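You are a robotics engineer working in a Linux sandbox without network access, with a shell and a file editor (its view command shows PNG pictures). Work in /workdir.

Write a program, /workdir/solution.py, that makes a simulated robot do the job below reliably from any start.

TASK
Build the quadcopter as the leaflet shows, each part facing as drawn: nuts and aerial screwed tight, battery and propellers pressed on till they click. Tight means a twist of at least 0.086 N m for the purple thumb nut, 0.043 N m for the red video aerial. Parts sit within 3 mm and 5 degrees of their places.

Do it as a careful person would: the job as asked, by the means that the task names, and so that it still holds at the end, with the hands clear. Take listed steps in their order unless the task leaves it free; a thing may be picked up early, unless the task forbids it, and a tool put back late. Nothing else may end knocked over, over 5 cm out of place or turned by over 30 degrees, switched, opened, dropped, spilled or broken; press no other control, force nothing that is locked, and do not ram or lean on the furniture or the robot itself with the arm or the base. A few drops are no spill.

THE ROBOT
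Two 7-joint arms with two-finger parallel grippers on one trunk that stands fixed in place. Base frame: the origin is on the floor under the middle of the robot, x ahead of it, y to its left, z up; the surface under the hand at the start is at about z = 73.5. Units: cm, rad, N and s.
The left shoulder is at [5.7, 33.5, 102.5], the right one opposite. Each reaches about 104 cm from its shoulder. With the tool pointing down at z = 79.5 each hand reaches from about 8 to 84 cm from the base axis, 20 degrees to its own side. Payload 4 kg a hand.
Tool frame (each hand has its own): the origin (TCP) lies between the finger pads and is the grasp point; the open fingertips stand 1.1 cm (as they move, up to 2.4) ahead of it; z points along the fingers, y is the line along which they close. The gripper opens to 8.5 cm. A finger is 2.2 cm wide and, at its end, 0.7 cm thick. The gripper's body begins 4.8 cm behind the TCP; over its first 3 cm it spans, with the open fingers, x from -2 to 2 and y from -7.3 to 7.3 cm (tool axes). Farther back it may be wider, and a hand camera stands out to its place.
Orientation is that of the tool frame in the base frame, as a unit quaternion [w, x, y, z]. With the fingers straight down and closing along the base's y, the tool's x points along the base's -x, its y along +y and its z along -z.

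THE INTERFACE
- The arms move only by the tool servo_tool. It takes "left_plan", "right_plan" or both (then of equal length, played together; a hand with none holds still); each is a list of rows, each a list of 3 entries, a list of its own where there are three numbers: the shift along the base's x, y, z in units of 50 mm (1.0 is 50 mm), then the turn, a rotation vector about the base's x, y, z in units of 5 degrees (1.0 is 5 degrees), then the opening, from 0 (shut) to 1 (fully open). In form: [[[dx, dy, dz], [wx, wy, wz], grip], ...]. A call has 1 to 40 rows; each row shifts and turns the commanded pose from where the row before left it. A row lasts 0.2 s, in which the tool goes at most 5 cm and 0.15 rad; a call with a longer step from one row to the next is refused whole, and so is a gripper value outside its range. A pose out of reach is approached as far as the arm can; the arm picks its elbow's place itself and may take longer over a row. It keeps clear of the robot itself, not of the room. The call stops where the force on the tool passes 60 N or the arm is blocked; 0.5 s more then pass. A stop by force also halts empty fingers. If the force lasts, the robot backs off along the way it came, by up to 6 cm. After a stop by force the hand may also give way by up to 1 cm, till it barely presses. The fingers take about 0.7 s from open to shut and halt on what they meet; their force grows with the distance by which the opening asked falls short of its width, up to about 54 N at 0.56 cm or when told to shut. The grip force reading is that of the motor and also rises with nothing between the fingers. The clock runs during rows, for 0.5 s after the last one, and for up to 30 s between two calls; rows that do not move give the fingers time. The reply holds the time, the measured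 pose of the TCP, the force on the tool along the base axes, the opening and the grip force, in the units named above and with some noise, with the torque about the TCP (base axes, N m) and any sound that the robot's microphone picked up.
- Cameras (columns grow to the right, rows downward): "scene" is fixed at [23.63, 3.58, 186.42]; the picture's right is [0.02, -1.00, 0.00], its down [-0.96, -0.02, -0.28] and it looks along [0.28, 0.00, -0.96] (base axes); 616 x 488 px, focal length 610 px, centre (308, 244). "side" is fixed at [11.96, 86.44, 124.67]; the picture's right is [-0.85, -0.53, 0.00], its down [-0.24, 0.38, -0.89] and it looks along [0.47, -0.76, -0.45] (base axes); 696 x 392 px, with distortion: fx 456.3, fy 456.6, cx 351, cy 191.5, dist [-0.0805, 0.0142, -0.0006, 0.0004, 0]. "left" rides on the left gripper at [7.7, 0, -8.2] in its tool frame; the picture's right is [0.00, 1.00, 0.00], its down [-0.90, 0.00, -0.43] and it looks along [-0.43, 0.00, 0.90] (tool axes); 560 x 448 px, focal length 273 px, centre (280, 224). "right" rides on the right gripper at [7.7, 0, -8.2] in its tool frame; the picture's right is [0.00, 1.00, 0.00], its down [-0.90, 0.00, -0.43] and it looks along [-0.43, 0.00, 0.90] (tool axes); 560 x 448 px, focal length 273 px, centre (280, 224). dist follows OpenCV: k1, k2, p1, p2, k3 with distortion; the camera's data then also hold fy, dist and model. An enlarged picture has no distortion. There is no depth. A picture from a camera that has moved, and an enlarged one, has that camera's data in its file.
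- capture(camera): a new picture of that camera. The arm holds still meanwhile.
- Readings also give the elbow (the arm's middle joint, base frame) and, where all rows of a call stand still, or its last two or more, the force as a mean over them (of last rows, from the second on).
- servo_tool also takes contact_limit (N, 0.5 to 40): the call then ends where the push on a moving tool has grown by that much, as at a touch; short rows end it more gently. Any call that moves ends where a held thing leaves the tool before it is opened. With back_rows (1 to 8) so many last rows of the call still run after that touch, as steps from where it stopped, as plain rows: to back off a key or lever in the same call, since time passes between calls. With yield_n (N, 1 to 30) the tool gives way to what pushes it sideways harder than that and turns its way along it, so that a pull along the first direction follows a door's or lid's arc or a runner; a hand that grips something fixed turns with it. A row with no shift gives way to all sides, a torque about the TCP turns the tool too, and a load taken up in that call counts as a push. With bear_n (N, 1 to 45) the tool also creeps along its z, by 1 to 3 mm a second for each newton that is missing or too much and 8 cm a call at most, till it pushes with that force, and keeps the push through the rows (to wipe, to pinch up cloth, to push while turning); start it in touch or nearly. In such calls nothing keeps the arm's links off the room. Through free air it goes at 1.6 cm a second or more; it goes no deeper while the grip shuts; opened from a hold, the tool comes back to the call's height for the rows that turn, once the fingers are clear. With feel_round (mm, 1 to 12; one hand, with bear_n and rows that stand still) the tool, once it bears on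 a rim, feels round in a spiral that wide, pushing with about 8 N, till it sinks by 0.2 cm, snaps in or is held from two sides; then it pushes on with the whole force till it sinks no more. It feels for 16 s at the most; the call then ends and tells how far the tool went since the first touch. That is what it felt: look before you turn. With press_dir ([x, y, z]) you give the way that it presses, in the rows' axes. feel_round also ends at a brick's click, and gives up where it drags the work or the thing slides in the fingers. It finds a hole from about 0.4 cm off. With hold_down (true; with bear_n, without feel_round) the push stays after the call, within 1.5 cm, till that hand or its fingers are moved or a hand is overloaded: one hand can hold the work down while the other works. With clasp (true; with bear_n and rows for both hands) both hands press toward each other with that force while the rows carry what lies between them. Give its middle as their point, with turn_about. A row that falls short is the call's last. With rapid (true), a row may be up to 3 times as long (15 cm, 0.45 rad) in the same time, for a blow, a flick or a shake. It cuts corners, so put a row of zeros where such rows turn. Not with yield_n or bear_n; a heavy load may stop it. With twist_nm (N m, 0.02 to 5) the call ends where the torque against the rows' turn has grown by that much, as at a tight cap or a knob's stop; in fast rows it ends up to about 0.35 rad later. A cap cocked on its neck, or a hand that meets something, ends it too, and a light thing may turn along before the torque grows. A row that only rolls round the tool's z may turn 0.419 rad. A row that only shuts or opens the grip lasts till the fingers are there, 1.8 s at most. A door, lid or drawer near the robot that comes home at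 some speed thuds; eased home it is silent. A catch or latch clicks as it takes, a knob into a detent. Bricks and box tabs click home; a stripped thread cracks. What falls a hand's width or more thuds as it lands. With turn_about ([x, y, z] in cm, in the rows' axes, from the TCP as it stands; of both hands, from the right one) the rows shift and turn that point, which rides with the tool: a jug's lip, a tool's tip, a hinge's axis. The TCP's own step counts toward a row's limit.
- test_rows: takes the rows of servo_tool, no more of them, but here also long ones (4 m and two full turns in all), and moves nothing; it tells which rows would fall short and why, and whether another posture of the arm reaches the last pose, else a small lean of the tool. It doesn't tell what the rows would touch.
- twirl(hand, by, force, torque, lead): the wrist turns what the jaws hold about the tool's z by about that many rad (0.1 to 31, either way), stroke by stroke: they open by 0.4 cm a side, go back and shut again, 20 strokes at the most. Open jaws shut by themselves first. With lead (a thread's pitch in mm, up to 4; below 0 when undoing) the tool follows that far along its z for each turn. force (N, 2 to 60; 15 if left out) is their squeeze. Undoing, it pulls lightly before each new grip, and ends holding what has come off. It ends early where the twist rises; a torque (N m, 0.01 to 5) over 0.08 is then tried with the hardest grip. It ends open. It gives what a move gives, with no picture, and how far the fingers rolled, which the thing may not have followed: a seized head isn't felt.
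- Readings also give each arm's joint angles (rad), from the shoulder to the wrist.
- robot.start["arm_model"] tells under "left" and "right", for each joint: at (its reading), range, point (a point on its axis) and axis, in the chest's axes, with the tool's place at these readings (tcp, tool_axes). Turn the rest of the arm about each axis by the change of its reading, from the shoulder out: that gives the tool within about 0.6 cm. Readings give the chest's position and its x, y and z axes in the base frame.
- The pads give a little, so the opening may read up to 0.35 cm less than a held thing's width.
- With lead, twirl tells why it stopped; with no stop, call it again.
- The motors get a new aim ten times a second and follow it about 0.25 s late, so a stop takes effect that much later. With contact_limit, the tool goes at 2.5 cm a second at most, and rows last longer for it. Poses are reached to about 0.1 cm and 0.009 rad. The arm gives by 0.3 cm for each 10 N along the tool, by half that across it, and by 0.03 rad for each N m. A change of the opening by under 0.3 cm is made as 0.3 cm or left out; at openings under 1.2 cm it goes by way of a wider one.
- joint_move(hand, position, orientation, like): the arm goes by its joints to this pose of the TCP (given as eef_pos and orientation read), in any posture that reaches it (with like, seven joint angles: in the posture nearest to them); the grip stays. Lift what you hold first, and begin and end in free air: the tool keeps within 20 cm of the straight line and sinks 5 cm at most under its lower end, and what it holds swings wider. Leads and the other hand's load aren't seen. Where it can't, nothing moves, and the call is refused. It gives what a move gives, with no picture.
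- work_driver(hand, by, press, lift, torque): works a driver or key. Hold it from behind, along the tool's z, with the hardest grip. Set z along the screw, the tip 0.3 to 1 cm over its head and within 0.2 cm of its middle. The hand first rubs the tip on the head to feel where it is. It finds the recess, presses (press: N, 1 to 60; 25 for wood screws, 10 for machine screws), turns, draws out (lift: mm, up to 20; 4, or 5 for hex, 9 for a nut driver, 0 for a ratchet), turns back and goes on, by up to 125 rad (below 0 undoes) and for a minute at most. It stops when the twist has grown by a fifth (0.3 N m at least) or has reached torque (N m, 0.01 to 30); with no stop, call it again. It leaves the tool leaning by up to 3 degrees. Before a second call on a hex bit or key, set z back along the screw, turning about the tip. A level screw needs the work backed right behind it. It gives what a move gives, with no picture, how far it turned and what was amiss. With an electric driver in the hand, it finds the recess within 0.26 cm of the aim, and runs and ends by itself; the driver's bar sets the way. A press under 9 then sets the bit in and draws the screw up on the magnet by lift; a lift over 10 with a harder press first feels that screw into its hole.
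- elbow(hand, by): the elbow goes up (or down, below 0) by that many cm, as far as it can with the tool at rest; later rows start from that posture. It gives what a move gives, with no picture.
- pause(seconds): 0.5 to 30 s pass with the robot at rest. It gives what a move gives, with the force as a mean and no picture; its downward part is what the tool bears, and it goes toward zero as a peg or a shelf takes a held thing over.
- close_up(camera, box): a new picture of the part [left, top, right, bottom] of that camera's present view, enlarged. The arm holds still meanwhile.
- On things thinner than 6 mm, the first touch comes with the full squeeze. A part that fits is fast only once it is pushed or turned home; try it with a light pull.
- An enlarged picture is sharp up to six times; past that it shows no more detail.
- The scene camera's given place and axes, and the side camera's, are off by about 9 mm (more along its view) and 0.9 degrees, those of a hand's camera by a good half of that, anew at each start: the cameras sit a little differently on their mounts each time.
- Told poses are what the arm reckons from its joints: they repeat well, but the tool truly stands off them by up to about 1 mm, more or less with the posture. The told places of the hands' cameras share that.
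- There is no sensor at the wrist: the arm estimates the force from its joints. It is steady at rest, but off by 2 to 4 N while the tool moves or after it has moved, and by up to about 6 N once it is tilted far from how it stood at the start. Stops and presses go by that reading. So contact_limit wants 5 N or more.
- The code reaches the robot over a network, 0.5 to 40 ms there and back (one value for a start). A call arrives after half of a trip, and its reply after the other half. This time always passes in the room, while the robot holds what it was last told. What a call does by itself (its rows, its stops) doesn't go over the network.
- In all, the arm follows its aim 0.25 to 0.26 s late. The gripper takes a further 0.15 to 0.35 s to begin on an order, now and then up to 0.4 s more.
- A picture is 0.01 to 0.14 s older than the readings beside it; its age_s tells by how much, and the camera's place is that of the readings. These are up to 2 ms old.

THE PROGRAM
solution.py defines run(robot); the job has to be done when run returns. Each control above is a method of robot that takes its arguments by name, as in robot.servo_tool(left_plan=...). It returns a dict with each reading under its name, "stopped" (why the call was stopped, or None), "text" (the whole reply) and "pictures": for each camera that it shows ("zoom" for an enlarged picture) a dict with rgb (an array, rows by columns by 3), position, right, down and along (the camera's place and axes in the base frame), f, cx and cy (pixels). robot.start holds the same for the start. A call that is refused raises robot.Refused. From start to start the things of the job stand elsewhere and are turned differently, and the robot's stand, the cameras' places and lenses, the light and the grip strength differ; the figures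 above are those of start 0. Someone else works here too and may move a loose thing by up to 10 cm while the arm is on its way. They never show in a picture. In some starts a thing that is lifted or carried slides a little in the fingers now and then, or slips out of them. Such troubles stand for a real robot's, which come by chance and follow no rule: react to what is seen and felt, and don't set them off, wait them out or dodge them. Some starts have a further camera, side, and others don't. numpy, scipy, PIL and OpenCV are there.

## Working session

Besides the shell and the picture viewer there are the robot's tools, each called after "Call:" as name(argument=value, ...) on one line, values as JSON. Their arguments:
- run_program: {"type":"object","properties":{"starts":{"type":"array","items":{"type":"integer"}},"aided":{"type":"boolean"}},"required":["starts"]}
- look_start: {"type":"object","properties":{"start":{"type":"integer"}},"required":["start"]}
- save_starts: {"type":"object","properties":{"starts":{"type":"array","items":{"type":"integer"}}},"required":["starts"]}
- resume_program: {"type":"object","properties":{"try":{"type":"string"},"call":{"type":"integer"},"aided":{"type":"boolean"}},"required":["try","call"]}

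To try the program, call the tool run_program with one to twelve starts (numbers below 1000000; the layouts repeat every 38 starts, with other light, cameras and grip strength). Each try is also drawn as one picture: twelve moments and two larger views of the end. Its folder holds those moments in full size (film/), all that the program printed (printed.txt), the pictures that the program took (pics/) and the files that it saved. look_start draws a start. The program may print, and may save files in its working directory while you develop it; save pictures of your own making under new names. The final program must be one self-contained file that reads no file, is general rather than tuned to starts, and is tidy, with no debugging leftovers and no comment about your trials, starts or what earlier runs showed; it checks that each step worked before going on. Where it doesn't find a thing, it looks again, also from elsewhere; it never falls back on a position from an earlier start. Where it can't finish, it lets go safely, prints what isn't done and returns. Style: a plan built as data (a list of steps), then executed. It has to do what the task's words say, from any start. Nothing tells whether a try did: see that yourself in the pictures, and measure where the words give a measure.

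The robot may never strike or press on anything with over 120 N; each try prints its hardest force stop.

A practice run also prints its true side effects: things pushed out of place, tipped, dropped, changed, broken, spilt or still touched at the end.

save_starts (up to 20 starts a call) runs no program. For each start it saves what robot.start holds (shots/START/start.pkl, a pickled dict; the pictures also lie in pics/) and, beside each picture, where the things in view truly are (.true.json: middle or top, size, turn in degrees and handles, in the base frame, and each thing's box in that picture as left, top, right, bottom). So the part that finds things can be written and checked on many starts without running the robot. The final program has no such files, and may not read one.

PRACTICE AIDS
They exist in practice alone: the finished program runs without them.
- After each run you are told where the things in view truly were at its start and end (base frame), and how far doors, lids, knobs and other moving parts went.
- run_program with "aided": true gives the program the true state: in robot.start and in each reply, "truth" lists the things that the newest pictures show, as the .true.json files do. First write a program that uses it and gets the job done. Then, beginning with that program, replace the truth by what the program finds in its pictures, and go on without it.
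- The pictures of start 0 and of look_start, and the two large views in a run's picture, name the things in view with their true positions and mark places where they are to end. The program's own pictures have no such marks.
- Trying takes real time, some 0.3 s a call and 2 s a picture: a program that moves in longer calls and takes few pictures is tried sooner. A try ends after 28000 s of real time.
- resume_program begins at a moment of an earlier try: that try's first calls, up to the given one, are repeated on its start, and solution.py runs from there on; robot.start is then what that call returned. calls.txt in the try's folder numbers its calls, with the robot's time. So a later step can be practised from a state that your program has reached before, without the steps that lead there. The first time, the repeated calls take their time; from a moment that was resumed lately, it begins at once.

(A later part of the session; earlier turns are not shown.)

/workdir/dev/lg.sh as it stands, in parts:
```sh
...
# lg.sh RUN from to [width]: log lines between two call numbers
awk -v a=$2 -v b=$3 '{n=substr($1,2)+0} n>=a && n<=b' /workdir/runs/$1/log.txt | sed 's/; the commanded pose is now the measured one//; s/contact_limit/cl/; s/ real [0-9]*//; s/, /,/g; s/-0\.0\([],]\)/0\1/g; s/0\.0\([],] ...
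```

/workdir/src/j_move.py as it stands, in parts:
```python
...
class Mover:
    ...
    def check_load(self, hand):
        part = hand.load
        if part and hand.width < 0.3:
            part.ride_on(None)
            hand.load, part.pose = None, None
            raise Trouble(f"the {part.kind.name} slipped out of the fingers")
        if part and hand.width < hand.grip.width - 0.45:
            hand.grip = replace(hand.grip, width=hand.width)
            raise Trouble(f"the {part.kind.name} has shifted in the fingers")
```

Call:
run_program(starts=[4,2,3,10,15,16,17,18,19,20,21,23], aided=true)

```text
start 4: the program ran to its end; ended at 1049 s after 448 calls; force stops 0; side effects: none; picture: runs/031_start4/film.png
truly, at the start (base frame, cm): drone bottom plate middle [51.0, -0.6, 76.2], turned -94.0 degrees; blue motor driver board middle [37.7, -2.3, 74.1], turned 116.0 degrees; purple flight controller middle [68.4, 6.2, 74.1], turned -75.0 degrees; small drone camera middle [35.3, -11.7, 74.8], turned -87.0 degrees; drone top plate middle [43.6, 42.6, 74.1], turned 3.0 degrees; red motor arm middle [33.9, 12.1, 76.0], turned -71.0 degrees; red motor arm middle [52.8, 28.2, 76.0], turned 86.0 degrees; white motor arm middle [44.0, 17.6, 76.0], turned 118.0 degrees; white motor arm middle [32.0, 40.7, 76.0], turned -103.0 degrees; purple thumb nut middle [57.2, 44.4, 74.4], turned -94.0 degrees; purple thumb nut middle [56.8, 37.5, 74.4], turned -55.0 degrees; purple thumb nut middle [62.2, 38.1, 74.4], turned -31.0 degrees; purple thumb nut middle [60.7, 32.7, 74.4], turned -128.0 degrees; red video aerial middle [59.7, 15.6, 74.3], turned 112.0 degrees; grey flight battery middle [47.7, -13.7, 75.0], turned 49.0 degrees; yellow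 propeller middle [40.9, -25.5, 74.6], turned 88.0 degrees
truly, at the end (base frame, cm): drone bottom plate middle [51.0, -0.6, 76.2], turned -94.0 degrees; blue motor driver board middle [52.0, -0.7, 75.0], turned -94.0 degrees; purple flight controller middle [57.0, -1.2, 75.0], turned 102.0 degrees; small drone camera middle [35.3, -11.7, 74.8], turned -87.0 degrees; drone top plate middle [43.6, 42.6, 74.1], turned 3.0 degrees; red motor arm middle [33.9, 12.1, 76.0], turned -71.0 degrees; red motor arm middle [52.8, 28.2, 76.0], turned 86.0 degrees; white motor arm middle [44.0, 17.6, 76.0], turned 118.0 degrees; white motor arm middle [32.0, 40.7, 76.0], turned -103.0 degrees; purple thumb nut middle [57.2, 44.4, 74.4], turned -94.0 degrees; purple thumb nut middle [56.8, 37.5, 74.4], turned -55.0 degrees; purple thumb nut middle [62.2, 38.1, 74.4], turned -31.0 degrees; purple thumb nut middle [60.7, 32.7, 74.4], turned -128.0 degrees; red video aerial middle [59.7, 15.6, 74.3], turned 112.0 degrees; grey flight battery middle [47.7, -13.7, 75.0], turned 49.0 degrees; yellow propeller middle [40.9, -25.5, 74.6], turned 88.0 degrees
Not done: mounting the flight controller, mounting the camera, mounting the front left arm, mounting the front right arm, mounting the rear left arm, mounting the rear right arm, mounting the top plate, mounting the front left nut, mounting the front right nut, mounting the rear left nut, mounting the rear right nut, mounting the aerial, mounting the battery, mounting the front left propeller, mounting the front right propeller, mounting the rear left propeller, mounting the rear right propeller

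start 2: the program ran to its end; ended at 2161 s after 1151 calls; force stops 0; side effects: none; picture: runs/031_start2/film.png
truly, at the start (base frame, cm): drone bottom plate middle [66.7, -12.9, 76.2], turned -101.0 degrees; blue motor driver board middle [49.9, 24.6, 74.1], turned -53.0 degrees; purple flight controller middle [56.2, 0.9, 74.1], turned 7.0 degrees; small drone camera middle [53.7, -17.2, 74.8], turned -12.0 degrees; drone top plate middle [55.1, 40.0, 74.1], turned -38.0 degrees; red motor arm middle [60.4, 21.6, 76.0], turned 17.0 degrees; red motor arm middle [44.8, 7.3, 76.0], turned -36.0 degrees; white motor arm middle [75.8, 2.2, 76.0], turned -63.0 degrees; white motor arm middle [62.0, 10.3, 76.0], turned 7.0 degrees; purple thumb nut middle [77.1, 15.9, 74.4], turned 126.0 degrees; purple thumb nut middle [82.0, 28.7, 74.4], turned 123.0 degrees; purple thumb nut middle [40.3, 14.5, 74.4], turned -159.0 degrees; purple thumb nut middle [86.5, 24.2, 74.4], turned -24.0 degrees; red video aerial middle [71.1, 27.3, 74.3], turned 133.0 degrees; grey flight battery middle [75.4, -28.3, 75.0], turned -60.0 degrees; yellow propeller middle [39.6, -18.9, 74.6], turned 139.0 degrees
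truly, at the end (base frame, cm): drone bottom plate middle [51.9, -3.7, 76.2], turned -102.0 degrees; blue motor driver board middle [52.9, -3.9, 75.0], turned -102.0 degrees; purple flight controller middle [52.1, -3.8, 76.0], turned -102.0 degrees; small drone camera middle [45.2, -2.3, 75.7], turned -102.0 degrees; drone top plate middle [51.9, -3.7, 78.1], turned -102.0 degrees; red motor arm middle [47.1, 3.8, 76.0], turned 124.0 degrees; red motor arm middle [44.6, -8.8, 76.0], turned -145.0 degrees; white motor arm middle [59.6, 1.2, 76.0], turned 35.0 degrees; white motor arm middle [57.1, -11.3, 76.0], turned -56.0 degrees; purple thumb nut middle [54.7, -7.8, 79.0], turned -93.0 degrees; purple thumb nut middle [49.5, 0.2, 79.0], turned 1.0 degrees; purple thumb nut middle [48.1, -6.4, 79.0], turned 92.0 degrees; purple thumb nut middle [56.1, -1.2, 79.0], turned 177.0 degrees; red video aerial middle [58.4, -5.1, 81.7], turned 47.0 degrees; grey flight battery middle [52.1, -3.8, 79.3], turned -102.0 degrees; yellow propeller middle [59.7, -12.8, 78.8], turned 64.0 degrees
The quadcopter is built.

start 3: the program ran to its end; ended at 1324 s after 673 calls; force stops 0; side effects: none; picture: runs/031_start3/film.png
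truly, at the start (base frame, cm): drone bottom plate middle [59.1, -7.6, 76.2], turned 92.0 degrees; blue motor driver board middle [72.7, -10.0, 74.1], turned 1.0 degrees; purple flight controller middle [47.3, 6.2, 74.1], turned -69.0 degrees; small drone camera middle [62.2, 15.0, 74.8], turned -176.0 degrees; drone top plate middle [55.3, 42.7, 74.1], turned -81.0 degrees; red motor arm middle [41.3, 18.2, 76.0], turned -5.0 degrees; red motor arm middle [61.4, 23.8, 76.0], turned 75.0 degrees; white motor arm middle [51.3, 15.9, 76.0], turned 94.0 degrees; white motor arm middle [68.2, 11.3, 76.0], turned 74.0 degrees; purple thumb nut middle [45.4, 33.0, 74.4], turned -74.0 degrees; purple thumb nut middle [43.7, 12.5, 74.4], turned 119.0 degrees; purple thumb nut middle [82.1, 19.2, 74.4], turned 68.0 degrees; purple thumb nut middle [75.0, 30.2, 74.4], turned -165.0 degrees; red video aerial middle [75.1, 37.3, 74.3], turned 143.0 degrees; grey flight battery middle [43.6, -11.3, 75.0], turned 83.0 degrees; yellow propeller middle [46.3, -27.4, 74.6], turned -69.0 degrees
truly, at the end (base frame, cm): drone bottom plate middle [52.1, -6.2, 76.2], turned 94.0 degrees; blue motor driver board middle [51.2, -6.3, 75.0], turned 94.0 degrees; purple flight controller middle [52.0, -6.2, 76.0], turned 94.0 degrees; small drone camera middle [59.0, -5.7, 75.7], turned 94.0 degrees; drone top plate middle [52.1, -6.2, 78.1], turned 94.0 degrees; red motor arm middle [58.8, -12.2, 76.0], turned -41.0 degrees; red motor arm middle [58.0, 0.5, 76.0], turned 47.0 degrees; white motor arm middle [45.2, -0.2, 76.0], turned 137.0 degrees; white motor arm middle [46.1, -13.0, 76.0], turned -131.0 degrees; purple thumb nut middle [55.1, -2.6, 79.0], turned 172.0 degrees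; purple thumb nut middle [55.6, -9.4, 79.0], turned -2.0 degrees; purple thumb nut middle [51.0, 3.8, 74.2], turned -20.0 degrees; purple thumb nut middle [48.4, -3.1, 79.0], turned 75.0 degrees; red video aerial middle [75.1, 37.3, 74.3], turned 143.0 degrees; grey flight battery middle [60.1, -56.2, 75.1], turned 90.0 degrees; yellow propeller middle [46.3, -27.4, 74.6], turned -69.0 degrees
Not done: mounting the rear right nut, mounting the aerial, mounting the battery, mounting the front left propeller, mounting the front right propeller, mounting the rear left propeller, mounting the rear right propeller

start 10: the program ran to its end; ended at 1906 s after 882 calls; force stops 0; side effects: none; picture: runs/031_start10/film.png
truly, at the start (base frame, cm): drone bottom plate middle [55.3, 5.1, 76.2], turned 179.0 degrees; blue motor driver board middle [43.1, -0.7, 74.1], turned -16.0 degrees; purple flight controller middle [35.7, 2.3, 74.1], turned 160.0 degrees; small drone camera middle [40.8, -7.5, 74.8], turned -157.0 degrees; drone top plate middle [46.7, 40.9, 74.1], turned -93.0 degrees; red motor arm middle [41.1, 17.0, 76.0], turned -149.0 degrees; red motor arm middle [60.0, 42.1, 76.0], turned -110.0 degrees; white motor arm middle [69.2, 6.6, 76.0], turned -72.0 degrees; white motor arm middle [58.1, 28.9, 76.0], turned -128.0 degrees; purple thumb nut middle [68.1, 47.3, 74.4], turned -126.0 degrees; purple thumb nut middle [60.0, 17.4, 74.4], turned 116.0 degrees; purple thumb nut middle [44.0, 56.7, 74.4], turned 87.0 degrees; purple thumb nut middle [80.9, 34.6, 74.4], turned -107.0 degrees; red video aerial middle [35.5, 38.0, 74.3], turned 3.0 degrees; grey flight battery middle [72.4, -7.6, 75.0], turned -162.0 degrees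; yellow propeller middle [42.8, -23.8, 74.6], turned -90.0 degrees
truly, at the end (base frame, cm): drone bottom plate middle [48.7, 4.2, 76.2], turned -162.0 degrees; blue motor driver board middle [49.0, 3.3, 75.0], turned -163.0 degrees; purple flight controller middle [48.8, 4.1, 76.0], turned -162.0 degrees; small drone camera middle [46.6, 10.8, 75.7], turned -163.0 degrees; drone top plate middle [49.0, 4.1, 79.5], turned -163.0 degrees; red motor arm middle [40.7, 8.2, 76.0], turned 152.0 degrees; red motor arm middle [52.9, 12.1, 76.0], turned 62.0 degrees; white motor arm middle [44.5, -3.9, 76.0], turned -119.0 degrees; white motor arm middle [56.7, -0.1, 76.0], turned -28.0 degrees; purple thumb nut middle [68.1, 47.3, 74.4], turned -126.0 degrees; purple thumb nut middle [60.0, 17.4, 74.4], turned 116.0 degrees; purple thumb nut middle [44.0, 56.7, 74.4], turned 87.0 degrees; purple thumb nut middle [80.9, 34.6, 74.4], turned -107.0 degrees; red video aerial middle [35.5, 38.0, 74.3], turned 3.0 degrees; grey flight battery middle [72.4, -7.6, 75.0], turned -162.0 degrees; yellow propeller middle [42.8, -23.8, 74.6], turned -90.0 degrees
Not done: mounting the top plate, mounting the front left nut, mounting the front right nut, mounting the rear left nut, mounting the rear right nut, mounting the aerial, mounting the battery, mounting the front left propeller, mounting the front right propeller, mounting the rear left propeller, mounting the rear right propeller

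start 15: the program ran to its end; ended at 2072 s after 1075 calls; force stops 0; side effects: none; picture: runs/031_start15/film.png
truly, at the start (base frame, cm): drone bottom plate middle [69.1, 9.1, 76.2], turned -96.0 degrees; blue motor driver board middle [55.6, 8.6, 74.1], turned 149.0 degrees; purple flight controller middle [45.2, 2.9, 74.1], turned 91.0 degrees; small drone camera middle [65.3, -13.2, 74.8], turned 94.0 degrees; drone top plate middle [52.6, 41.1, 74.1], turned 153.0 degrees; red motor arm middle [60.4, 26.7, 76.0], turned -25.0 degrees; red motor arm middle [75.0, 51.6, 76.0], turned 34.0 degrees; white motor arm middle [55.2, -6.5, 76.0], turned -15.0 degrees; white motor arm middle [79.9, 35.0, 76.0], turned -161.0 degrees; purple thumb nut middle [47.7, 13.9, 74.4], turned -55.0 degrees; purple thumb nut middle [55.6, 1.0, 74.4], turned 144.0 degrees; purple thumb nut middle [62.4, 19.8, 74.4], turned -146.0 degrees; purple thumb nut middle [69.2, 18.6, 74.4], turned 48.0 degrees; red video aerial middle [86.9, 30.6, 74.3], turned 0.0 degrees; grey flight battery middle [76.5, -6.2, 75.0], turned 115.0 degrees; yellow propeller middle [53.0, -27.1, 74.6], turned -135.0 degrees
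truly, at the end (base frame, cm): drone bottom plate middle [58.0, -26.0, 76.2], turned -97.0 degrees; blue motor driver board middle [58.9, -26.1, 75.0], turned -97.0 degrees; purple flight controller middle [58.1, -26.0, 76.0], turned -97.0 degrees; small drone camera middle [51.1, -25.1, 75.7], turned -97.0 degrees; drone top plate middle [58.0, -26.0, 78.1], turned -97.0 degrees; red motor arm middle [51.0, -31.5, 76.0], turned -141.0 degrees; red motor arm middle [52.5, -18.9, 76.0], turned 129.0 degrees; white motor arm middle [63.6, -33.2, 76.0], turned -55.0 degrees; white motor arm middle [65.3, -20.5, 76.0], turned 37.0 degrees; purple thumb nut middle [54.3, -28.9, 79.0], turned -168.0 degrees; purple thumb nut middle [55.2, -22.2, 79.0], turned 18.0 degrees; purple thumb nut middle [61.0, -29.8, 79.0], turned 104.0 degrees; purple thumb nut middle [61.9, -23.0, 79.0], turned -153.0 degrees; red video aerial middle [64.5, -26.8, 81.7], turned -2.0 degrees; grey flight battery middle [67.7, -31.1, 75.0], turned -50.0 degrees; yellow propeller middle [65.3, 33.4, 74.6], turned -135.0 degrees
Not done: mounting the battery, mounting the front left propeller, mounting the front right propeller, mounting the rear left propeller, mounting the rear right propeller

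start 16: the program ran to its end; ended at 1575 s after 830 calls; force stops 0; side effects: none; picture: runs/031_start16/film.png
truly, at the start (base frame, cm): drone bottom plate middle [54.3, -5.0, 76.2], turned -90.0 degrees; blue motor driver board middle [65.1, 8.7, 74.1], turned -74.0 degrees; purple flight controller middle [56.6, 20.6, 74.1], turned 161.0 degrees; small drone camera middle [35.7, -16.9, 74.8], turned -162.0 degrees; drone top plate middle [45.9, 41.9, 74.1], turned 70.0 degrees; red motor arm middle [41.7, -5.4, 76.0], turned 94.0 degrees; red motor arm middle [72.6, -1.6, 76.0], turned -122.0 degrees; white motor arm middle [49.0, 9.1, 76.0], turned -11.0 degrees; white motor arm middle [56.3, 29.9, 76.0], turned -3.0 degrees; purple thumb nut middle [37.8, 22.5, 74.4], turned 157.0 degrees; purple thumb nut middle [39.7, 12.9, 74.4], turned 111.0 degrees; purple thumb nut middle [42.4, 2.4, 74.4], turned 39.0 degrees; purple thumb nut middle [54.9, 3.7, 74.4], turned -82.0 degrees; red video aerial middle [71.9, 25.8, 74.3], turned -174.0 degrees; grey flight battery middle [69.9, -13.4, 75.0], turned 153.0 degrees; yellow propeller middle [40.8, -28.8, 74.6], turned -59.0 degrees
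truly, at the end (base frame, cm): drone bottom plate middle [51.9, -6.3, 76.2], turned -91.0 degrees; blue motor driver board middle [52.9, -6.3, 75.0], turned -91.0 degrees; purple flight controller middle [52.1, -6.3, 76.0], turned -91.0 degrees; small drone camera middle [45.0, -6.3, 75.7], turned -91.0 degrees; drone top plate middle [51.9, -6.3, 78.1], turned -91.0 degrees; red motor arm middle [45.6, -12.7, 76.0], turned -135.0 degrees; red motor arm middle [45.7, 0.1, 76.0], turned 135.0 degrees; white motor arm middle [58.4, -12.8, 76.0], turned -46.0 degrees; white motor arm middle [58.6, -0.1, 76.0], turned 42.0 degrees; purple thumb nut middle [55.5, -3.0, 79.0], turned 94.0 degrees; purple thumb nut middle [48.6, -9.7, 79.0], turned -8.0 degrees; purple thumb nut middle [48.7, -2.9, 79.0], turned -75.0 degrees; purple thumb nut middle [55.4, -9.8, 79.0], turned -170.0 degrees; red video aerial middle [58.5, -6.4, 81.7], turned 31.0 degrees; grey flight battery middle [52.1, -6.3, 79.3], turned -91.0 degrees; yellow propeller middle [61.9, -16.4, 78.8], turned -46.0 degrees
The quadcopter is built.

start 17: the program ran to its end; ended at 1255 s after 512 calls; force stops 0; side effects: quad hub on the floor; quad prop1 on the floor; picture: runs/031_start17/film.png
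truly, at the start (base frame, cm): drone bottom plate middle [70.0, -2.8, 76.2], turned 178.0 degrees; blue motor driver board middle [42.4, 0.5, 74.1], turned 62.0 degrees; purple flight controller middle [51.0, 1.2, 74.1], turned -120.0 degrees; small drone camera middle [40.3, 28.2, 74.8], turned 161.0 degrees; drone top plate middle [48.1, 41.6, 74.1], turned 81.0 degrees; red motor arm middle [48.3, 28.5, 76.0], turned 116.0 degrees; red motor arm middle [58.9, 24.9, 76.0], turned 87.0 degrees; white motor arm middle [50.7, 9.3, 76.0], turned 172.0 degrees; white motor arm middle [82.2, 30.3, 76.0], turned 124.0 degrees; purple thumb nut middle [67.1, 17.9, 74.4], turned -20.0 degrees; purple thumb nut middle [69.2, 36.1, 74.4], turned -62.0 degrees; purple thumb nut middle [70.0, 12.0, 74.4], turned 134.0 degrees; purple thumb nut middle [80.2, 7.8, 74.4], turned 42.0 degrees; red video aerial middle [59.6, 41.5, 74.3], turned -164.0 degrees; grey flight battery middle [78.5, -26.8, 75.0], turned 169.0 degrees; yellow propeller middle [45.7, -21.7, 74.6], turned -62.0 degrees
truly, at the end (base frame, cm): drone bottom plate middle [60.9, -19.4, 2.7], turned 141.0 degrees; blue motor driver board middle [43.9, -20.2, 74.1], turned 60.0 degrees; purple flight controller middle [44.0, 17.9, 74.1], turned -121.0 degrees; small drone camera middle [40.3, 28.2, 74.8], turned 161.0 degrees; drone top plate middle [48.1, 41.6, 74.1], turned 81.0 degrees; red motor arm middle [48.3, 28.5, 76.0], turned 116.0 degrees; red motor arm middle [58.9, 24.9, 76.0], turned 87.0 degrees; white motor arm middle [50.7, 9.3, 76.0], turned 172.0 degrees; white motor arm middle [82.2, 30.3, 76.0], turned 124.0 degrees; purple thumb nut middle [67.1, 17.9, 74.4], turned -20.0 degrees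; purple thumb nut middle [69.2, 36.1, 74.4], turned -62.0 degrees; purple thumb nut middle [70.0, 12.0, 74.4], turned 134.0 degrees; purple thumb nut middle [80.2, 7.8, 74.4], turned 42.0 degrees; red video aerial middle [59.6, 41.5, 74.3], turned -164.0 degrees; grey flight battery middle [80.5, -28.1, 75.1], turned -159.0 degrees; yellow propeller middle [48.1, -54.8, 74.6], turned -60.0 degrees
Not done: clearing a place to build, mounting the driver board, mounting the flight controller, mounting the camera, mounting the front left arm, mounting the front right arm, mounting the rear left arm, mounting the rear right arm, mounting the top plate, mounting the front left nut, mounting the front right nut, mounting the rear left nut, mounting the rear right nut, mounting the aerial, mounting the battery, mounting the front left propeller, mounting the front right propeller, mounting the rear left propeller, mounting the rear right propeller

start 18: the program ran to its end; ended at 2067 s after 1080 calls; force stops 0; side effects: none; picture: runs/031_start18/film.png
truly, at the start (base frame, cm): drone bottom plate middle [61.6, 5.4, 76.2], turned -170.0 degrees; blue motor driver board middle [64.8, 24.2, 74.1], turned -169.0 degrees; purple flight controller middle [47.8, 18.8, 74.1], turned -107.0 degrees; small drone camera middle [41.8, -16.2, 74.8], turned 180.0 degrees; drone top plate middle [44.6, 45.2, 74.1], turned -125.0 degrees; red motor arm middle [49.9, 3.1, 76.0], turned -91.0 degrees; red motor arm middle [52.8, 28.3, 76.0], turned 44.0 degrees; white motor arm middle [61.1, 49.8, 76.0], turned -177.0 degrees; white motor arm middle [42.2, 8.1, 76.0], turned 77.0 degrees; purple thumb nut middle [57.3, 43.2, 74.4], turned -168.0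 degrees; purple thumb nut middle [76.9, 26.2, 74.4], turned -162.0 degrees; purple thumb nut middle [67.2, 18.2, 74.4], turned -120.0 degrees; purple thumb nut middle [72.8, 10.4, 74.4], turned -76.0 degrees; red video aerial middle [75.7, 0.1, 74.3], turned 27.0 degrees; grey flight battery middle [70.4, -27.0, 75.0], turned -60.0 degrees; yellow propeller middle [54.0, -14.4, 74.6], turned -174.0 degrees
truly, at the end (base frame, cm): drone bottom plate middle [52.6, -1.5, 76.2], turned 174.0 degrees; blue motor driver board middle [52.5, -2.4, 75.0], turned 174.0 degrees; purple flight controller middle [52.6, -1.6, 76.0], turned 174.0 degrees; small drone camera middle [53.3, 5.4, 75.7], turned 173.0 degrees; drone top plate middle [52.6, -1.5, 78.1], turned 174.0 degrees; red motor arm middle [59.5, 4.2, 76.0], turned 40.0 degrees; red motor arm middle [46.7, 5.3, 76.0], turned 132.0 degrees; white motor arm middle [45.6, -7.3, 76.0], turned -141.0 degrees; white motor arm middle [58.2, -8.7, 76.0], turned -52.0 degrees; purple thumb nut middle [49.5, 2.1, 79.0], turned 80.0 degrees; purple thumb nut middle [55.6, -5.3, 79.0], turned -117.0 degrees; purple thumb nut middle [56.3, 1.4, 79.0], turned 116.0 degrees; purple thumb nut middle [48.8, -4.6, 79.0], turned 157.0 degrees; red video aerial middle [51.9, -8.0, 81.7], turned 167.0 degrees; grey flight battery middle [52.6, -1.6, 79.3], turned 174.0 degrees; yellow propeller middle [60.7, 6.9, 78.8], turned 160.0 degrees
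The quadcopter is built.

start 19: the program ran to its end; ended at 1613 s after 807 calls; force stops 0; side effects: none; picture: runs/031_start19/film.png
truly, at the start (base frame, cm): drone bottom plate middle [69.4, 5.0, 76.2], turned -90.0 degrees; blue motor driver board middle [70.1, -14.8, 74.1], turned 37.0 degrees; purple flight controller middle [55.0, 2.6, 74.1], turned -76.0 degrees; small drone camera middle [69.6, -7.4, 74.8], turned 10.0 degrees; drone top plate middle [71.1, 51.5, 74.1], turned -21.0 degrees; red motor arm middle [61.7, 30.1, 76.0], turned -91.0 degrees; red motor arm middle [84.2, 19.9, 76.0], turned -164.0 degrees; white motor arm middle [55.2, 44.0, 76.0], turned 23.0 degrees; white motor arm middle [68.5, 18.1, 76.0], turned -142.0 degrees; purple thumb nut middle [56.5, 56.0, 74.4], turned 38.0 degrees; purple thumb nut middle [57.2, 26.3, 74.4], turned 63.0 degrees; purple thumb nut middle [76.5, 39.8, 74.4], turned -52.0 degrees; purple thumb nut middle [83.7, 42.5, 74.4], turned 150.0 degrees; red video aerial middle [67.8, 30.8, 74.3], turned -135.0 degrees; grey flight battery middle [53.0, -5.7, 75.0], turned -123.0 degrees; yellow propeller middle [56.6, -17.4, 74.6], turned -65.0 degrees
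truly, at the end (base frame, cm): drone bottom plate middle [62.0, 24.1, 76.2], turned -90.0 degrees; blue motor driver board middle [63.0, 24.0, 75.0], turned -90.0 degrees; purple flight controller middle [62.2, 24.1, 76.0], turned -90.0 degrees; small drone camera middle [55.2, 24.1, 75.7], turned -90.0 degrees; drone top plate middle [71.1, 51.5, 74.1], turned -21.0 degrees; red motor arm middle [56.1, 22.0, 75.9], turned -149.0 degrees; red motor arm middle [84.2, 19.9, 76.0], turned -164.0 degrees; white motor arm middle [55.2, 44.0, 76.0], turned 23.0 degrees; white motor arm middle [66.1, -24.0, 76.0], turned -135.0 degrees; purple thumb nut middle [56.5, 56.0, 74.4], turned 38.0 degrees; purple thumb nut middle [64.2, 38.0, 74.4], turned 69.0 degrees; purple thumb nut middle [76.5, 39.8, 74.4], turned -52.0 degrees; purple thumb nut middle [83.7, 42.5, 74.4], turned 150.0 degrees; red video aerial middle [52.1, 8.1, 74.3], turned -165.0 degrees; grey flight battery middle [53.0, -5.7, 75.0], turned -123.0 degrees; yellow propeller middle [56.6, -17.4, 74.6], turned -65.0 degrees
Not done: mounting the front left arm, mounting the front right arm, mounting the rear left arm, mounting the rear right arm, mounting the top plate, mounting the front left nut, mounting the front right nut, mounting the rear left nut, mounting the rear right nut, mounting the aerial, mounting the battery, mounting the front left propeller, mounting the front right propeller, mounting the rear left propeller, mounting the rear right propeller

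start 20: the program ran to its end; ended at 2203 s after 1099 calls; force stops 1, the hardest at 68 N; side effects: none; picture: runs/031_start20/film.png
truly, at the start (base frame, cm): drone bottom plate middle [44.3, -5.0, 76.2], turned -90.0 degrees; blue motor driver board middle [46.2, 4.7, 74.1], turned 98.0 degrees; purple flight controller middle [25.9, -8.0, 74.1], turned -54.0 degrees; small drone camera middle [32.1, 2.1, 74.8], turned -17.0 degrees; drone top plate middle [29.7, 35.4, 74.1], turned -11.0 degrees; red motor arm middle [31.9, 11.5, 76.0], turned 86.0 degrees; red motor arm middle [61.9, -6.7, 76.0], turned -118.0 degrees; white motor arm middle [54.3, 10.4, 76.0], turned 79.0 degrees; white motor arm middle [75.4, 28.8, 76.0], turned -25.0 degrees; purple thumb nut middle [43.7, 35.9, 74.4], turned 12.0 degrees; purple thumb nut middle [38.8, 7.5, 74.4], turned -40.0 degrees; purple thumb nut middle [25.7, 20.6, 74.4], turned -50.0 degrees; purple thumb nut middle [61.0, 36.7, 74.4], turned 63.0 degrees; red video aerial middle [38.4, 16.0, 74.3], turned 157.0 degrees; grey flight battery middle [65.5, -32.5, 75.0], turned -26.0 degrees; yellow propeller middle [33.1, -20.2, 74.6], turned -147.0 degrees
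truly, at the end (base frame, cm): drone bottom plate middle [44.3, -29.5, 76.2], turned 168.0 degrees; blue motor driver board middle [44.1, -30.5, 75.1], turned 168.0 degrees; purple flight controller middle [44.2, -29.7, 76.0], turned 168.0 degrees; small drone camera middle [45.8, -22.6, 75.8], turned 168.0 degrees; drone top plate middle [29.7, 35.4, 74.1], turned -11.0 degrees; red motor arm middle [51.8, -24.7, 76.0], turned 33.0 degrees; red motor arm middle [39.3, -22.1, 76.0], turned 124.0 degrees; white motor arm middle [60.0, 10.0, 76.0], turned 74.0 degrees; white motor arm middle [75.4, 28.8, 76.0], turned -25.0 degrees; purple thumb nut middle [43.7, 35.9, 74.4], turned 12.0 degrees; purple thumb nut middle [45.9, 14.0, 74.4], turned -36.0 degrees; purple thumb nut middle [25.7, 20.6, 74.4], turned -50.0 degrees; purple thumb nut middle [61.0, 36.7, 74.4], turned 63.0 degrees; red video aerial middle [38.4, 16.0, 74.3], turned 157.0 degrees; grey flight battery middle [65.5, -32.5, 75.0], turned -26.0 degrees; yellow propeller middle [32.0, -4.0, 74.6], turned -151.0 degrees
Not done: mounting the rear left arm, mounting the rear right arm, mounting the top plate, mounting the front left nut, mounting the front right nut, mounting the rear left nut, mounting the rear right nut, mounting the aerial, mounting the battery, mounting the front left propeller, mounting the front right propeller, mounting the rear left propeller, mounting the rear right propeller

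start 21: the program ran to its end; ended at 1296 s after 706 calls; force stops 0; side effects: none; picture: runs/031_start21/film.png
truly, at the start (base frame, cm): drone bottom plate middle [57.2, -15.8, 76.2], turned 84.0 degrees; blue motor driver board middle [39.1, 1.2, 74.1], turned -111.0 degrees; purple flight controller middle [70.3, -6.3, 74.1], turned -158.0 degrees; small drone camera middle [36.7, -19.0, 74.8], turned -26.0 degrees; drone top plate middle [42.3, 34.8, 74.1], turned -166.0 degrees; red motor arm middle [55.4, -3.5, 76.0], turned -170.0 degrees; red motor arm middle [56.4, 27.2, 76.0], turned 106.0 degrees; white motor arm middle [52.6, 14.3, 76.0], turned -71.0 degrees; white motor arm middle [68.2, 6.3, 76.0], turned -132.0 degrees; purple thumb nut middle [76.4, 18.5, 74.4], turned -171.0 degrees; purple thumb nut middle [45.8, 21.3, 74.4], turned -168.0 degrees; purple thumb nut middle [63.4, 25.1, 74.4], turned -30.0 degrees; purple thumb nut middle [56.6, 41.1, 74.4], turned -151.0 degrees; red video aerial middle [69.9, 27.4, 74.3], turned -160.0 degrees; grey flight battery middle [67.1, -36.4, 75.0], turned 11.0 degrees; yellow propeller middle [41.8, -31.2, 74.6], turned -68.0 degrees
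truly, at the end (base frame, cm): drone bottom plate middle [52.3, -5.8, 76.2], turned 81.0 degrees; blue motor driver board middle [51.3, -5.6, 75.0], turned 81.0 degrees; purple flight controller middle [52.1, -5.8, 76.0], turned 81.0 degrees; small drone camera middle [59.1, -6.8, 75.7], turned 81.0 degrees; drone top plate middle [52.3, -5.8, 78.1], turned 81.0 degrees; red motor arm middle [59.3, -0.3, 76.0], turned 39.0 degrees; red motor arm middle [57.3, -13.1, 76.0], turned -56.0 degrees; white motor arm middle [46.7, 1.5, 76.0], turned 127.0 degrees; white motor arm middle [44.9, -11.2, 76.0], turned -142.0 degrees; purple thumb nut middle [48.2, -8.6, 79.0], turned 79.0 degrees; purple thumb nut middle [49.3, -1.9, 79.0], turned 64.0 degrees; purple thumb nut middle [54.9, -9.6, 79.0], turned -155.0 degrees; purple thumb nut middle [56.0, -2.9, 79.0], turned 106.0 degrees; red video aerial middle [45.8, -4.8, 81.7], turned 58.0 degrees; grey flight battery middle [52.1, -5.7, 79.3], turned 81.0 degrees; yellow propeller middle [44.0, 2.8, 78.8], turned -113.0 degrees
The quadcopter is built.

start 23: the program ran to its end; ended at 1511 s after 807 calls; force stops 0; side effects: none; picture: runs/031_start23/film.png
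truly, at the start (base frame, cm): drone bottom plate middle [65.0, 15.7, 76.2], turned -58.0 degrees; blue motor driver board middle [35.5, 9.9, 74.1], turned -4.0 degrees; purple flight controller middle [37.7, 2.3, 74.1], turned 13.0 degrees; small drone camera middle [65.1, -5.7, 74.8], turned -23.0 degrees; drone top plate middle [47.5, 52.1, 74.1], turned -167.0 degrees; red motor arm middle [36.6, 22.1, 76.0], turned -75.0 degrees; red motor arm middle [48.2, 14.7, 76.0], turned -175.0 degrees; white motor arm middle [53.7, 37.9, 76.0], turned -10.0 degrees; white motor arm middle [52.8, 30.4, 76.0], turned -2.0 degrees; purple thumb nut middle [75.0, 34.1, 74.4], turned -55.0 degrees; purple thumb nut middle [44.7, 25.1, 74.4], turned 158.0 degrees; purple thumb nut middle [46.1, 21.3, 74.4], turned 43.0 degrees; purple thumb nut middle [61.6, 39.9, 74.4], turned 27.0 degrees; red video aerial middle [39.6, 33.5, 74.3], turned 80.0 degrees; grey flight battery middle [71.5, -4.5, 75.0], turned -180.0 degrees; yellow propeller middle [55.2, -2.9, 74.6], turned -98.0 degrees
truly, at the end (base frame, cm): drone bottom plate middle [49.8, 1.8, 76.2], turned -89.0 degrees; blue motor driver board middle [50.8, 1.8, 75.0], turned -89.0 degrees; purple flight controller middle [50.0, 1.8, 76.0], turned -89.0 degrees; small drone camera middle [43.0, 1.7, 75.7], turned -89.0 degrees; drone top plate middle [49.8, 1.8, 78.1], turned -89.0 degrees; red motor arm middle [43.5, 8.1, 76.0], turned 136.0 degrees; red motor arm middle [43.7, -4.7, 76.0], turned -134.0 degrees; white motor arm middle [56.5, -4.4, 76.0], turned -42.0 degrees; white motor arm middle [56.2, 8.4, 76.0], turned 48.0 degrees; purple thumb nut middle [53.3, 5.2, 79.0], turned -166.0 degrees; purple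 thumb nut middle [46.6, -1.6, 79.0], turned 51.0 degrees; purple thumb nut middle [46.5, 5.2, 79.0], turned -71.0 degrees; purple thumb nut middle [53.4, -1.5, 79.0], turned -76.0 degrees; red video aerial middle [56.4, 1.9, 81.7], turned -73.0 degrees; grey flight battery middle [50.0, 1.8, 79.3], turned -89.0 degrees; yellow propeller middle [40.7, 9.0, 78.8], turned -103.0 degrees
The quadcopter is built.
```

```bash
cd /workdir; cat /tmp/t2.txt | cut -c1-200; for s in 4 2 3 10 15 16 17 18 19 20 21 23; do echo "== $s"; grep -E "TROUBLE|INJECT" runs/031_start$s/log.txt | sed 's/TROUBLE the //; s/slipped out of the fingers/out/; s/INJECT/>>/' | cut -c1-60 | tr '\n' ';'; echo; done
```

```text
028_start1 16 12  leaflet:0.89/0.77 red arm:0.48/0.11
028_start11 16 13  leaflet:0.92/0.74 red arm:0.47/0.06
028_start12 16 24  bottom :0.50/0.08 white a:0.32/0.27
028_start13 16 65  leaflet:0.90/0.76 red arm:0.45/0.16 white a:0.29/0.10
028_start14 16 19  red arm:0.43/0.17
028_start22 16 61  leaflet:0.89/0.77 red arm:0.46/0.14
028_start4 16 63  leaflet:0.92/0.78 red arm:0.45/0.10 white a:0.62/0.10 MISSING
028_start5 16 15 
028_start6 16 21  top pla:0.45/0.06 red arm:0.38/0.08 thumb n:0.48/0.20
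028_start7 16 25  red arm:0.45/0.07
028_start8 16 20  red arm:0.47/0.07 white a:0.36/0.11
028_start9 16 31  stand:0.51/0.39
025_start10 16 26  leaflet:0.86/0.75 red arm:0.49/0.08
025_start15 16 27  white a:0.48/0.07
025_start19 16 17  leaflet:0.91/0.73 red arm:0.44/0.09
024_start0 16 19 
024_start2 16 15  leaflet:0.90/0.76 white a:0.34/0.10
024_start3 16 29 
== 4
[108] >> flight controller 5 11;[109] flight controller out;[154] flight controller is not where it was;[199] flight controller is not where it was;[244] flight controller is not where it was;[289] flight controller is not where it was;[356] flight controller is not where it was;[401] flight controller is not where it was;[446] flight controller is not where it was;
== 2
[87] >> yellow propeller 16 27;[88] yellow propeller out;[320] fingers did not get hold of the top plate;[370] >> top plate 9 20;[371] top plate out;[455] >> thumb nut 0 9;[456] thumb nut out;[502] >> thumb nut 0 8;[503] thumb nut out;[549] >> thumb nut 3 6;[550] thumb nut out;[631] >> thumb nut 10 13;[632] thumb nut out;[727] thumb nut has slid in the fingers;[773] >> thumb nut 9 10;[774] thumb nut out;[952] yellow propeller is not where it was;[1018] >> yellow propeller 13 21;[1019] yellow propeller out;[1068] >> yellow propeller 1 6;[1069] yellow propeller out;
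== 3
[194] >> white arm 13 25;[195] white arm out;[348] thumb nut has slid in the fingers;[396] thumb nut has slid in the fingers;[444] thumb nut has slid in the fingers;[445] >> thumb nut 5 8;[446] thumb nut out;[502] fingers did not get hold of the thumb nut;[613] thumb nut has slid in the fingers;[614] >> thumb nut 7 13;[615] thumb nut out;[671] thumb nut is not where it was;
== 10
[94] >> bottom plate 1 5;[95] bottom plate out;[228] >> red arm 12 30;[229] red arm out;[382] >> top plate 13 16;[383] top plate out;[455] top plate was not found;[526] top plate was not found;[597] top plate was not found;[668] top plate was not found;[739] top plate was not found;[810] top plate was not found;[881] top plate was not found;
== 15
[93] >> blue propeller 0 3;[94] blue propeller out;[340] >> white arm 25 30;[341] white arm out;[506] >> thumb nut 0 12;[507] thumb nut out;[612] >> thumb nut 5 6;[613] thumb nut out;[746] >> aerial 9 18;[747] aerial out;[829] >> battery 12 28;[830] battery out;[887] TROUBLE there is no way to take the battery;[919] TROUBLE there is no way to take the battery;[950] TROUBLE there is no way to take the battery;[981] TROUBLE there is no way to take the battery;[1012] TROUBLE there is no way to take the battery;[1043] TROUBLE there is no way to take the battery;[1074] TROUBLE there is no way to take the battery;
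== 16
[111] >> bottom plate 2 3;[112] bottom plate out;[216] >> red arm 2 23;[217] red arm out;[405] >> thumb nut 9 17;[406] thumb nut out;[490] >> aerial 20 23;[491] aerial out;[618] >> yellow propeller 19 24;[619] yellow propeller out;[669] >> yellow propeller 10 12;[670] yellow propeller out;[764] >> blue propeller 13 18;[765] blue propeller out;
== 17
[78] >> driver board 7 8;[79] driver board out;[145] >> bottom plate 2 8;[146] bottom plate has shifted in the fingers;[148] bottom plate out;[227] bottom plate was not found;[298] bottom plate was not found;[369] bottom plate was not found;[440] bottom plate was not found;[511] bottom plate was not found;
== 18
[78] >> blue propeller 2 3;[79] blue propeller out;[176] driver board has slid in the fingers;[177] >> driver board 5 14;[178] driver board out;[229] driver board out;[295] >> flight controller 2 15;[296] flight controller out;[399] >> red arm 1 22;[400] red arm out;[499] top plate out;[624] >> thumb nut 1 6;[625] thumb nut out;[769] >> aerial 4 12;[770] aerial out;[873] aerial has slid in the fingers;[874] >> aerial 4 17;[875] aerial out;
== 19
[214] camera is not where it was;[264] >> camera 5 20;[265] camera out;[330] >> camera 8 16;[331] camera out;[408] >> camera 12 15;[409] camera out;[459] >> camera 28 51;[461] camera out;[575] >> red arm 25 29;[576] red arm out;[619] TROUBLE there is no way to take the red arm;[651] TROUBLE there is no way to take the red arm;[682] TROUBLE there is no way to take the red arm;[713] TROUBLE there is no way to take the red arm;[744] TROUBLE there is no way to take the red arm;[775] TROUBLE there is no way to take the red arm;[806] TROUBLE there is no way to take the red arm;
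== 20
[78] fingers did not get hold of the blue propeller;[160] >> driver board 20 31;[161] driver board out;[318] >> red arm 1 12;[319] red arm out;[369] >> red arm 8 22;[370] red arm out;[479] red arm has slid in the fingers;[480] >> red arm 6 8;[481] red arm out;[545] >> red arm 9 16;[546] red arm out;[613] right hand fell short of its pose;[705] >> red arm 5 26;[706] red arm out;[770] >> red arm 6 18;[771] red arm out;[852] >> yellow propeller 1 15;[853] yellow propeller out;[911] TROUBLE there is no way to take the blue propeller;[943] TROUBLE there is no way to take the blue propeller;[974] TROUBLE there is no way to take the blue propeller;[1005] TROUBLE there is no way to take the blue propeller;[1036] TROUBLE there is no way to take the blue propeller;[1067] TROUBLE there is no way to take the blue propeller;[1098] TROUBLE there is no way to take the blue propeller;
== 21
[142] >> red arm 3 15;[143] red arm out;[210] >> red arm 3 14;[211] red arm out;[538] >> blue propeller 16 27;[539] blue propeller out;[647] >> blue propeller 8 9;[648] blue propeller out;
== 23
[178] >> red arm 5 25;[179] red arm out;[298] >> thumb nut 3 12;[299] thumb nut out;[350] >> thumb nut 1 9;[351] thumb nut out;[474] aerial out;[556] >> battery 18 23;[557] battery out;[688] >> blue propeller 22 23;[689] blue propeller out;[741] blue propeller has slid in the fingers;[742] >> blue propeller 5 7;[743] blue propeller out;
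```

```bash
cd /workdir; ls; wc -l src/*.py; ls runs | tail -30
```

```text
__pycache__
bak
dev
pics
runs
shots
solution.py
src
start0
    82 src/a_geom.py
   141 src/b_solid.py
   140 src/c_parts.py
   206 src/d_fit.py
   184 src/e_find.py
   118 src/e_stray.py
   213 src/f_hand.py
   133 src/g_kinds.py
   127 src/h_bench.py
   243 src/i_choose.py
    63 src/j_move.py
   186 src/k_look.py
   150 src/l_handle.py
   208 src/m_build.py
    33 src/z_run.py
  2227 total
025_start8
025_start9
026_start1
027_start1
028_start1
028_start11
028_start12
028_start13
028_start14
028_start22
028_start4
028_start5
028_start6
028_start7
028_start8
028_start9
029_start1
030_start1
031_start10
031_start15
031_start16
031_start17
031_start18
031_start19
031_start2
031_start20
031_start21
031_start23
031_start3
031_start4
```

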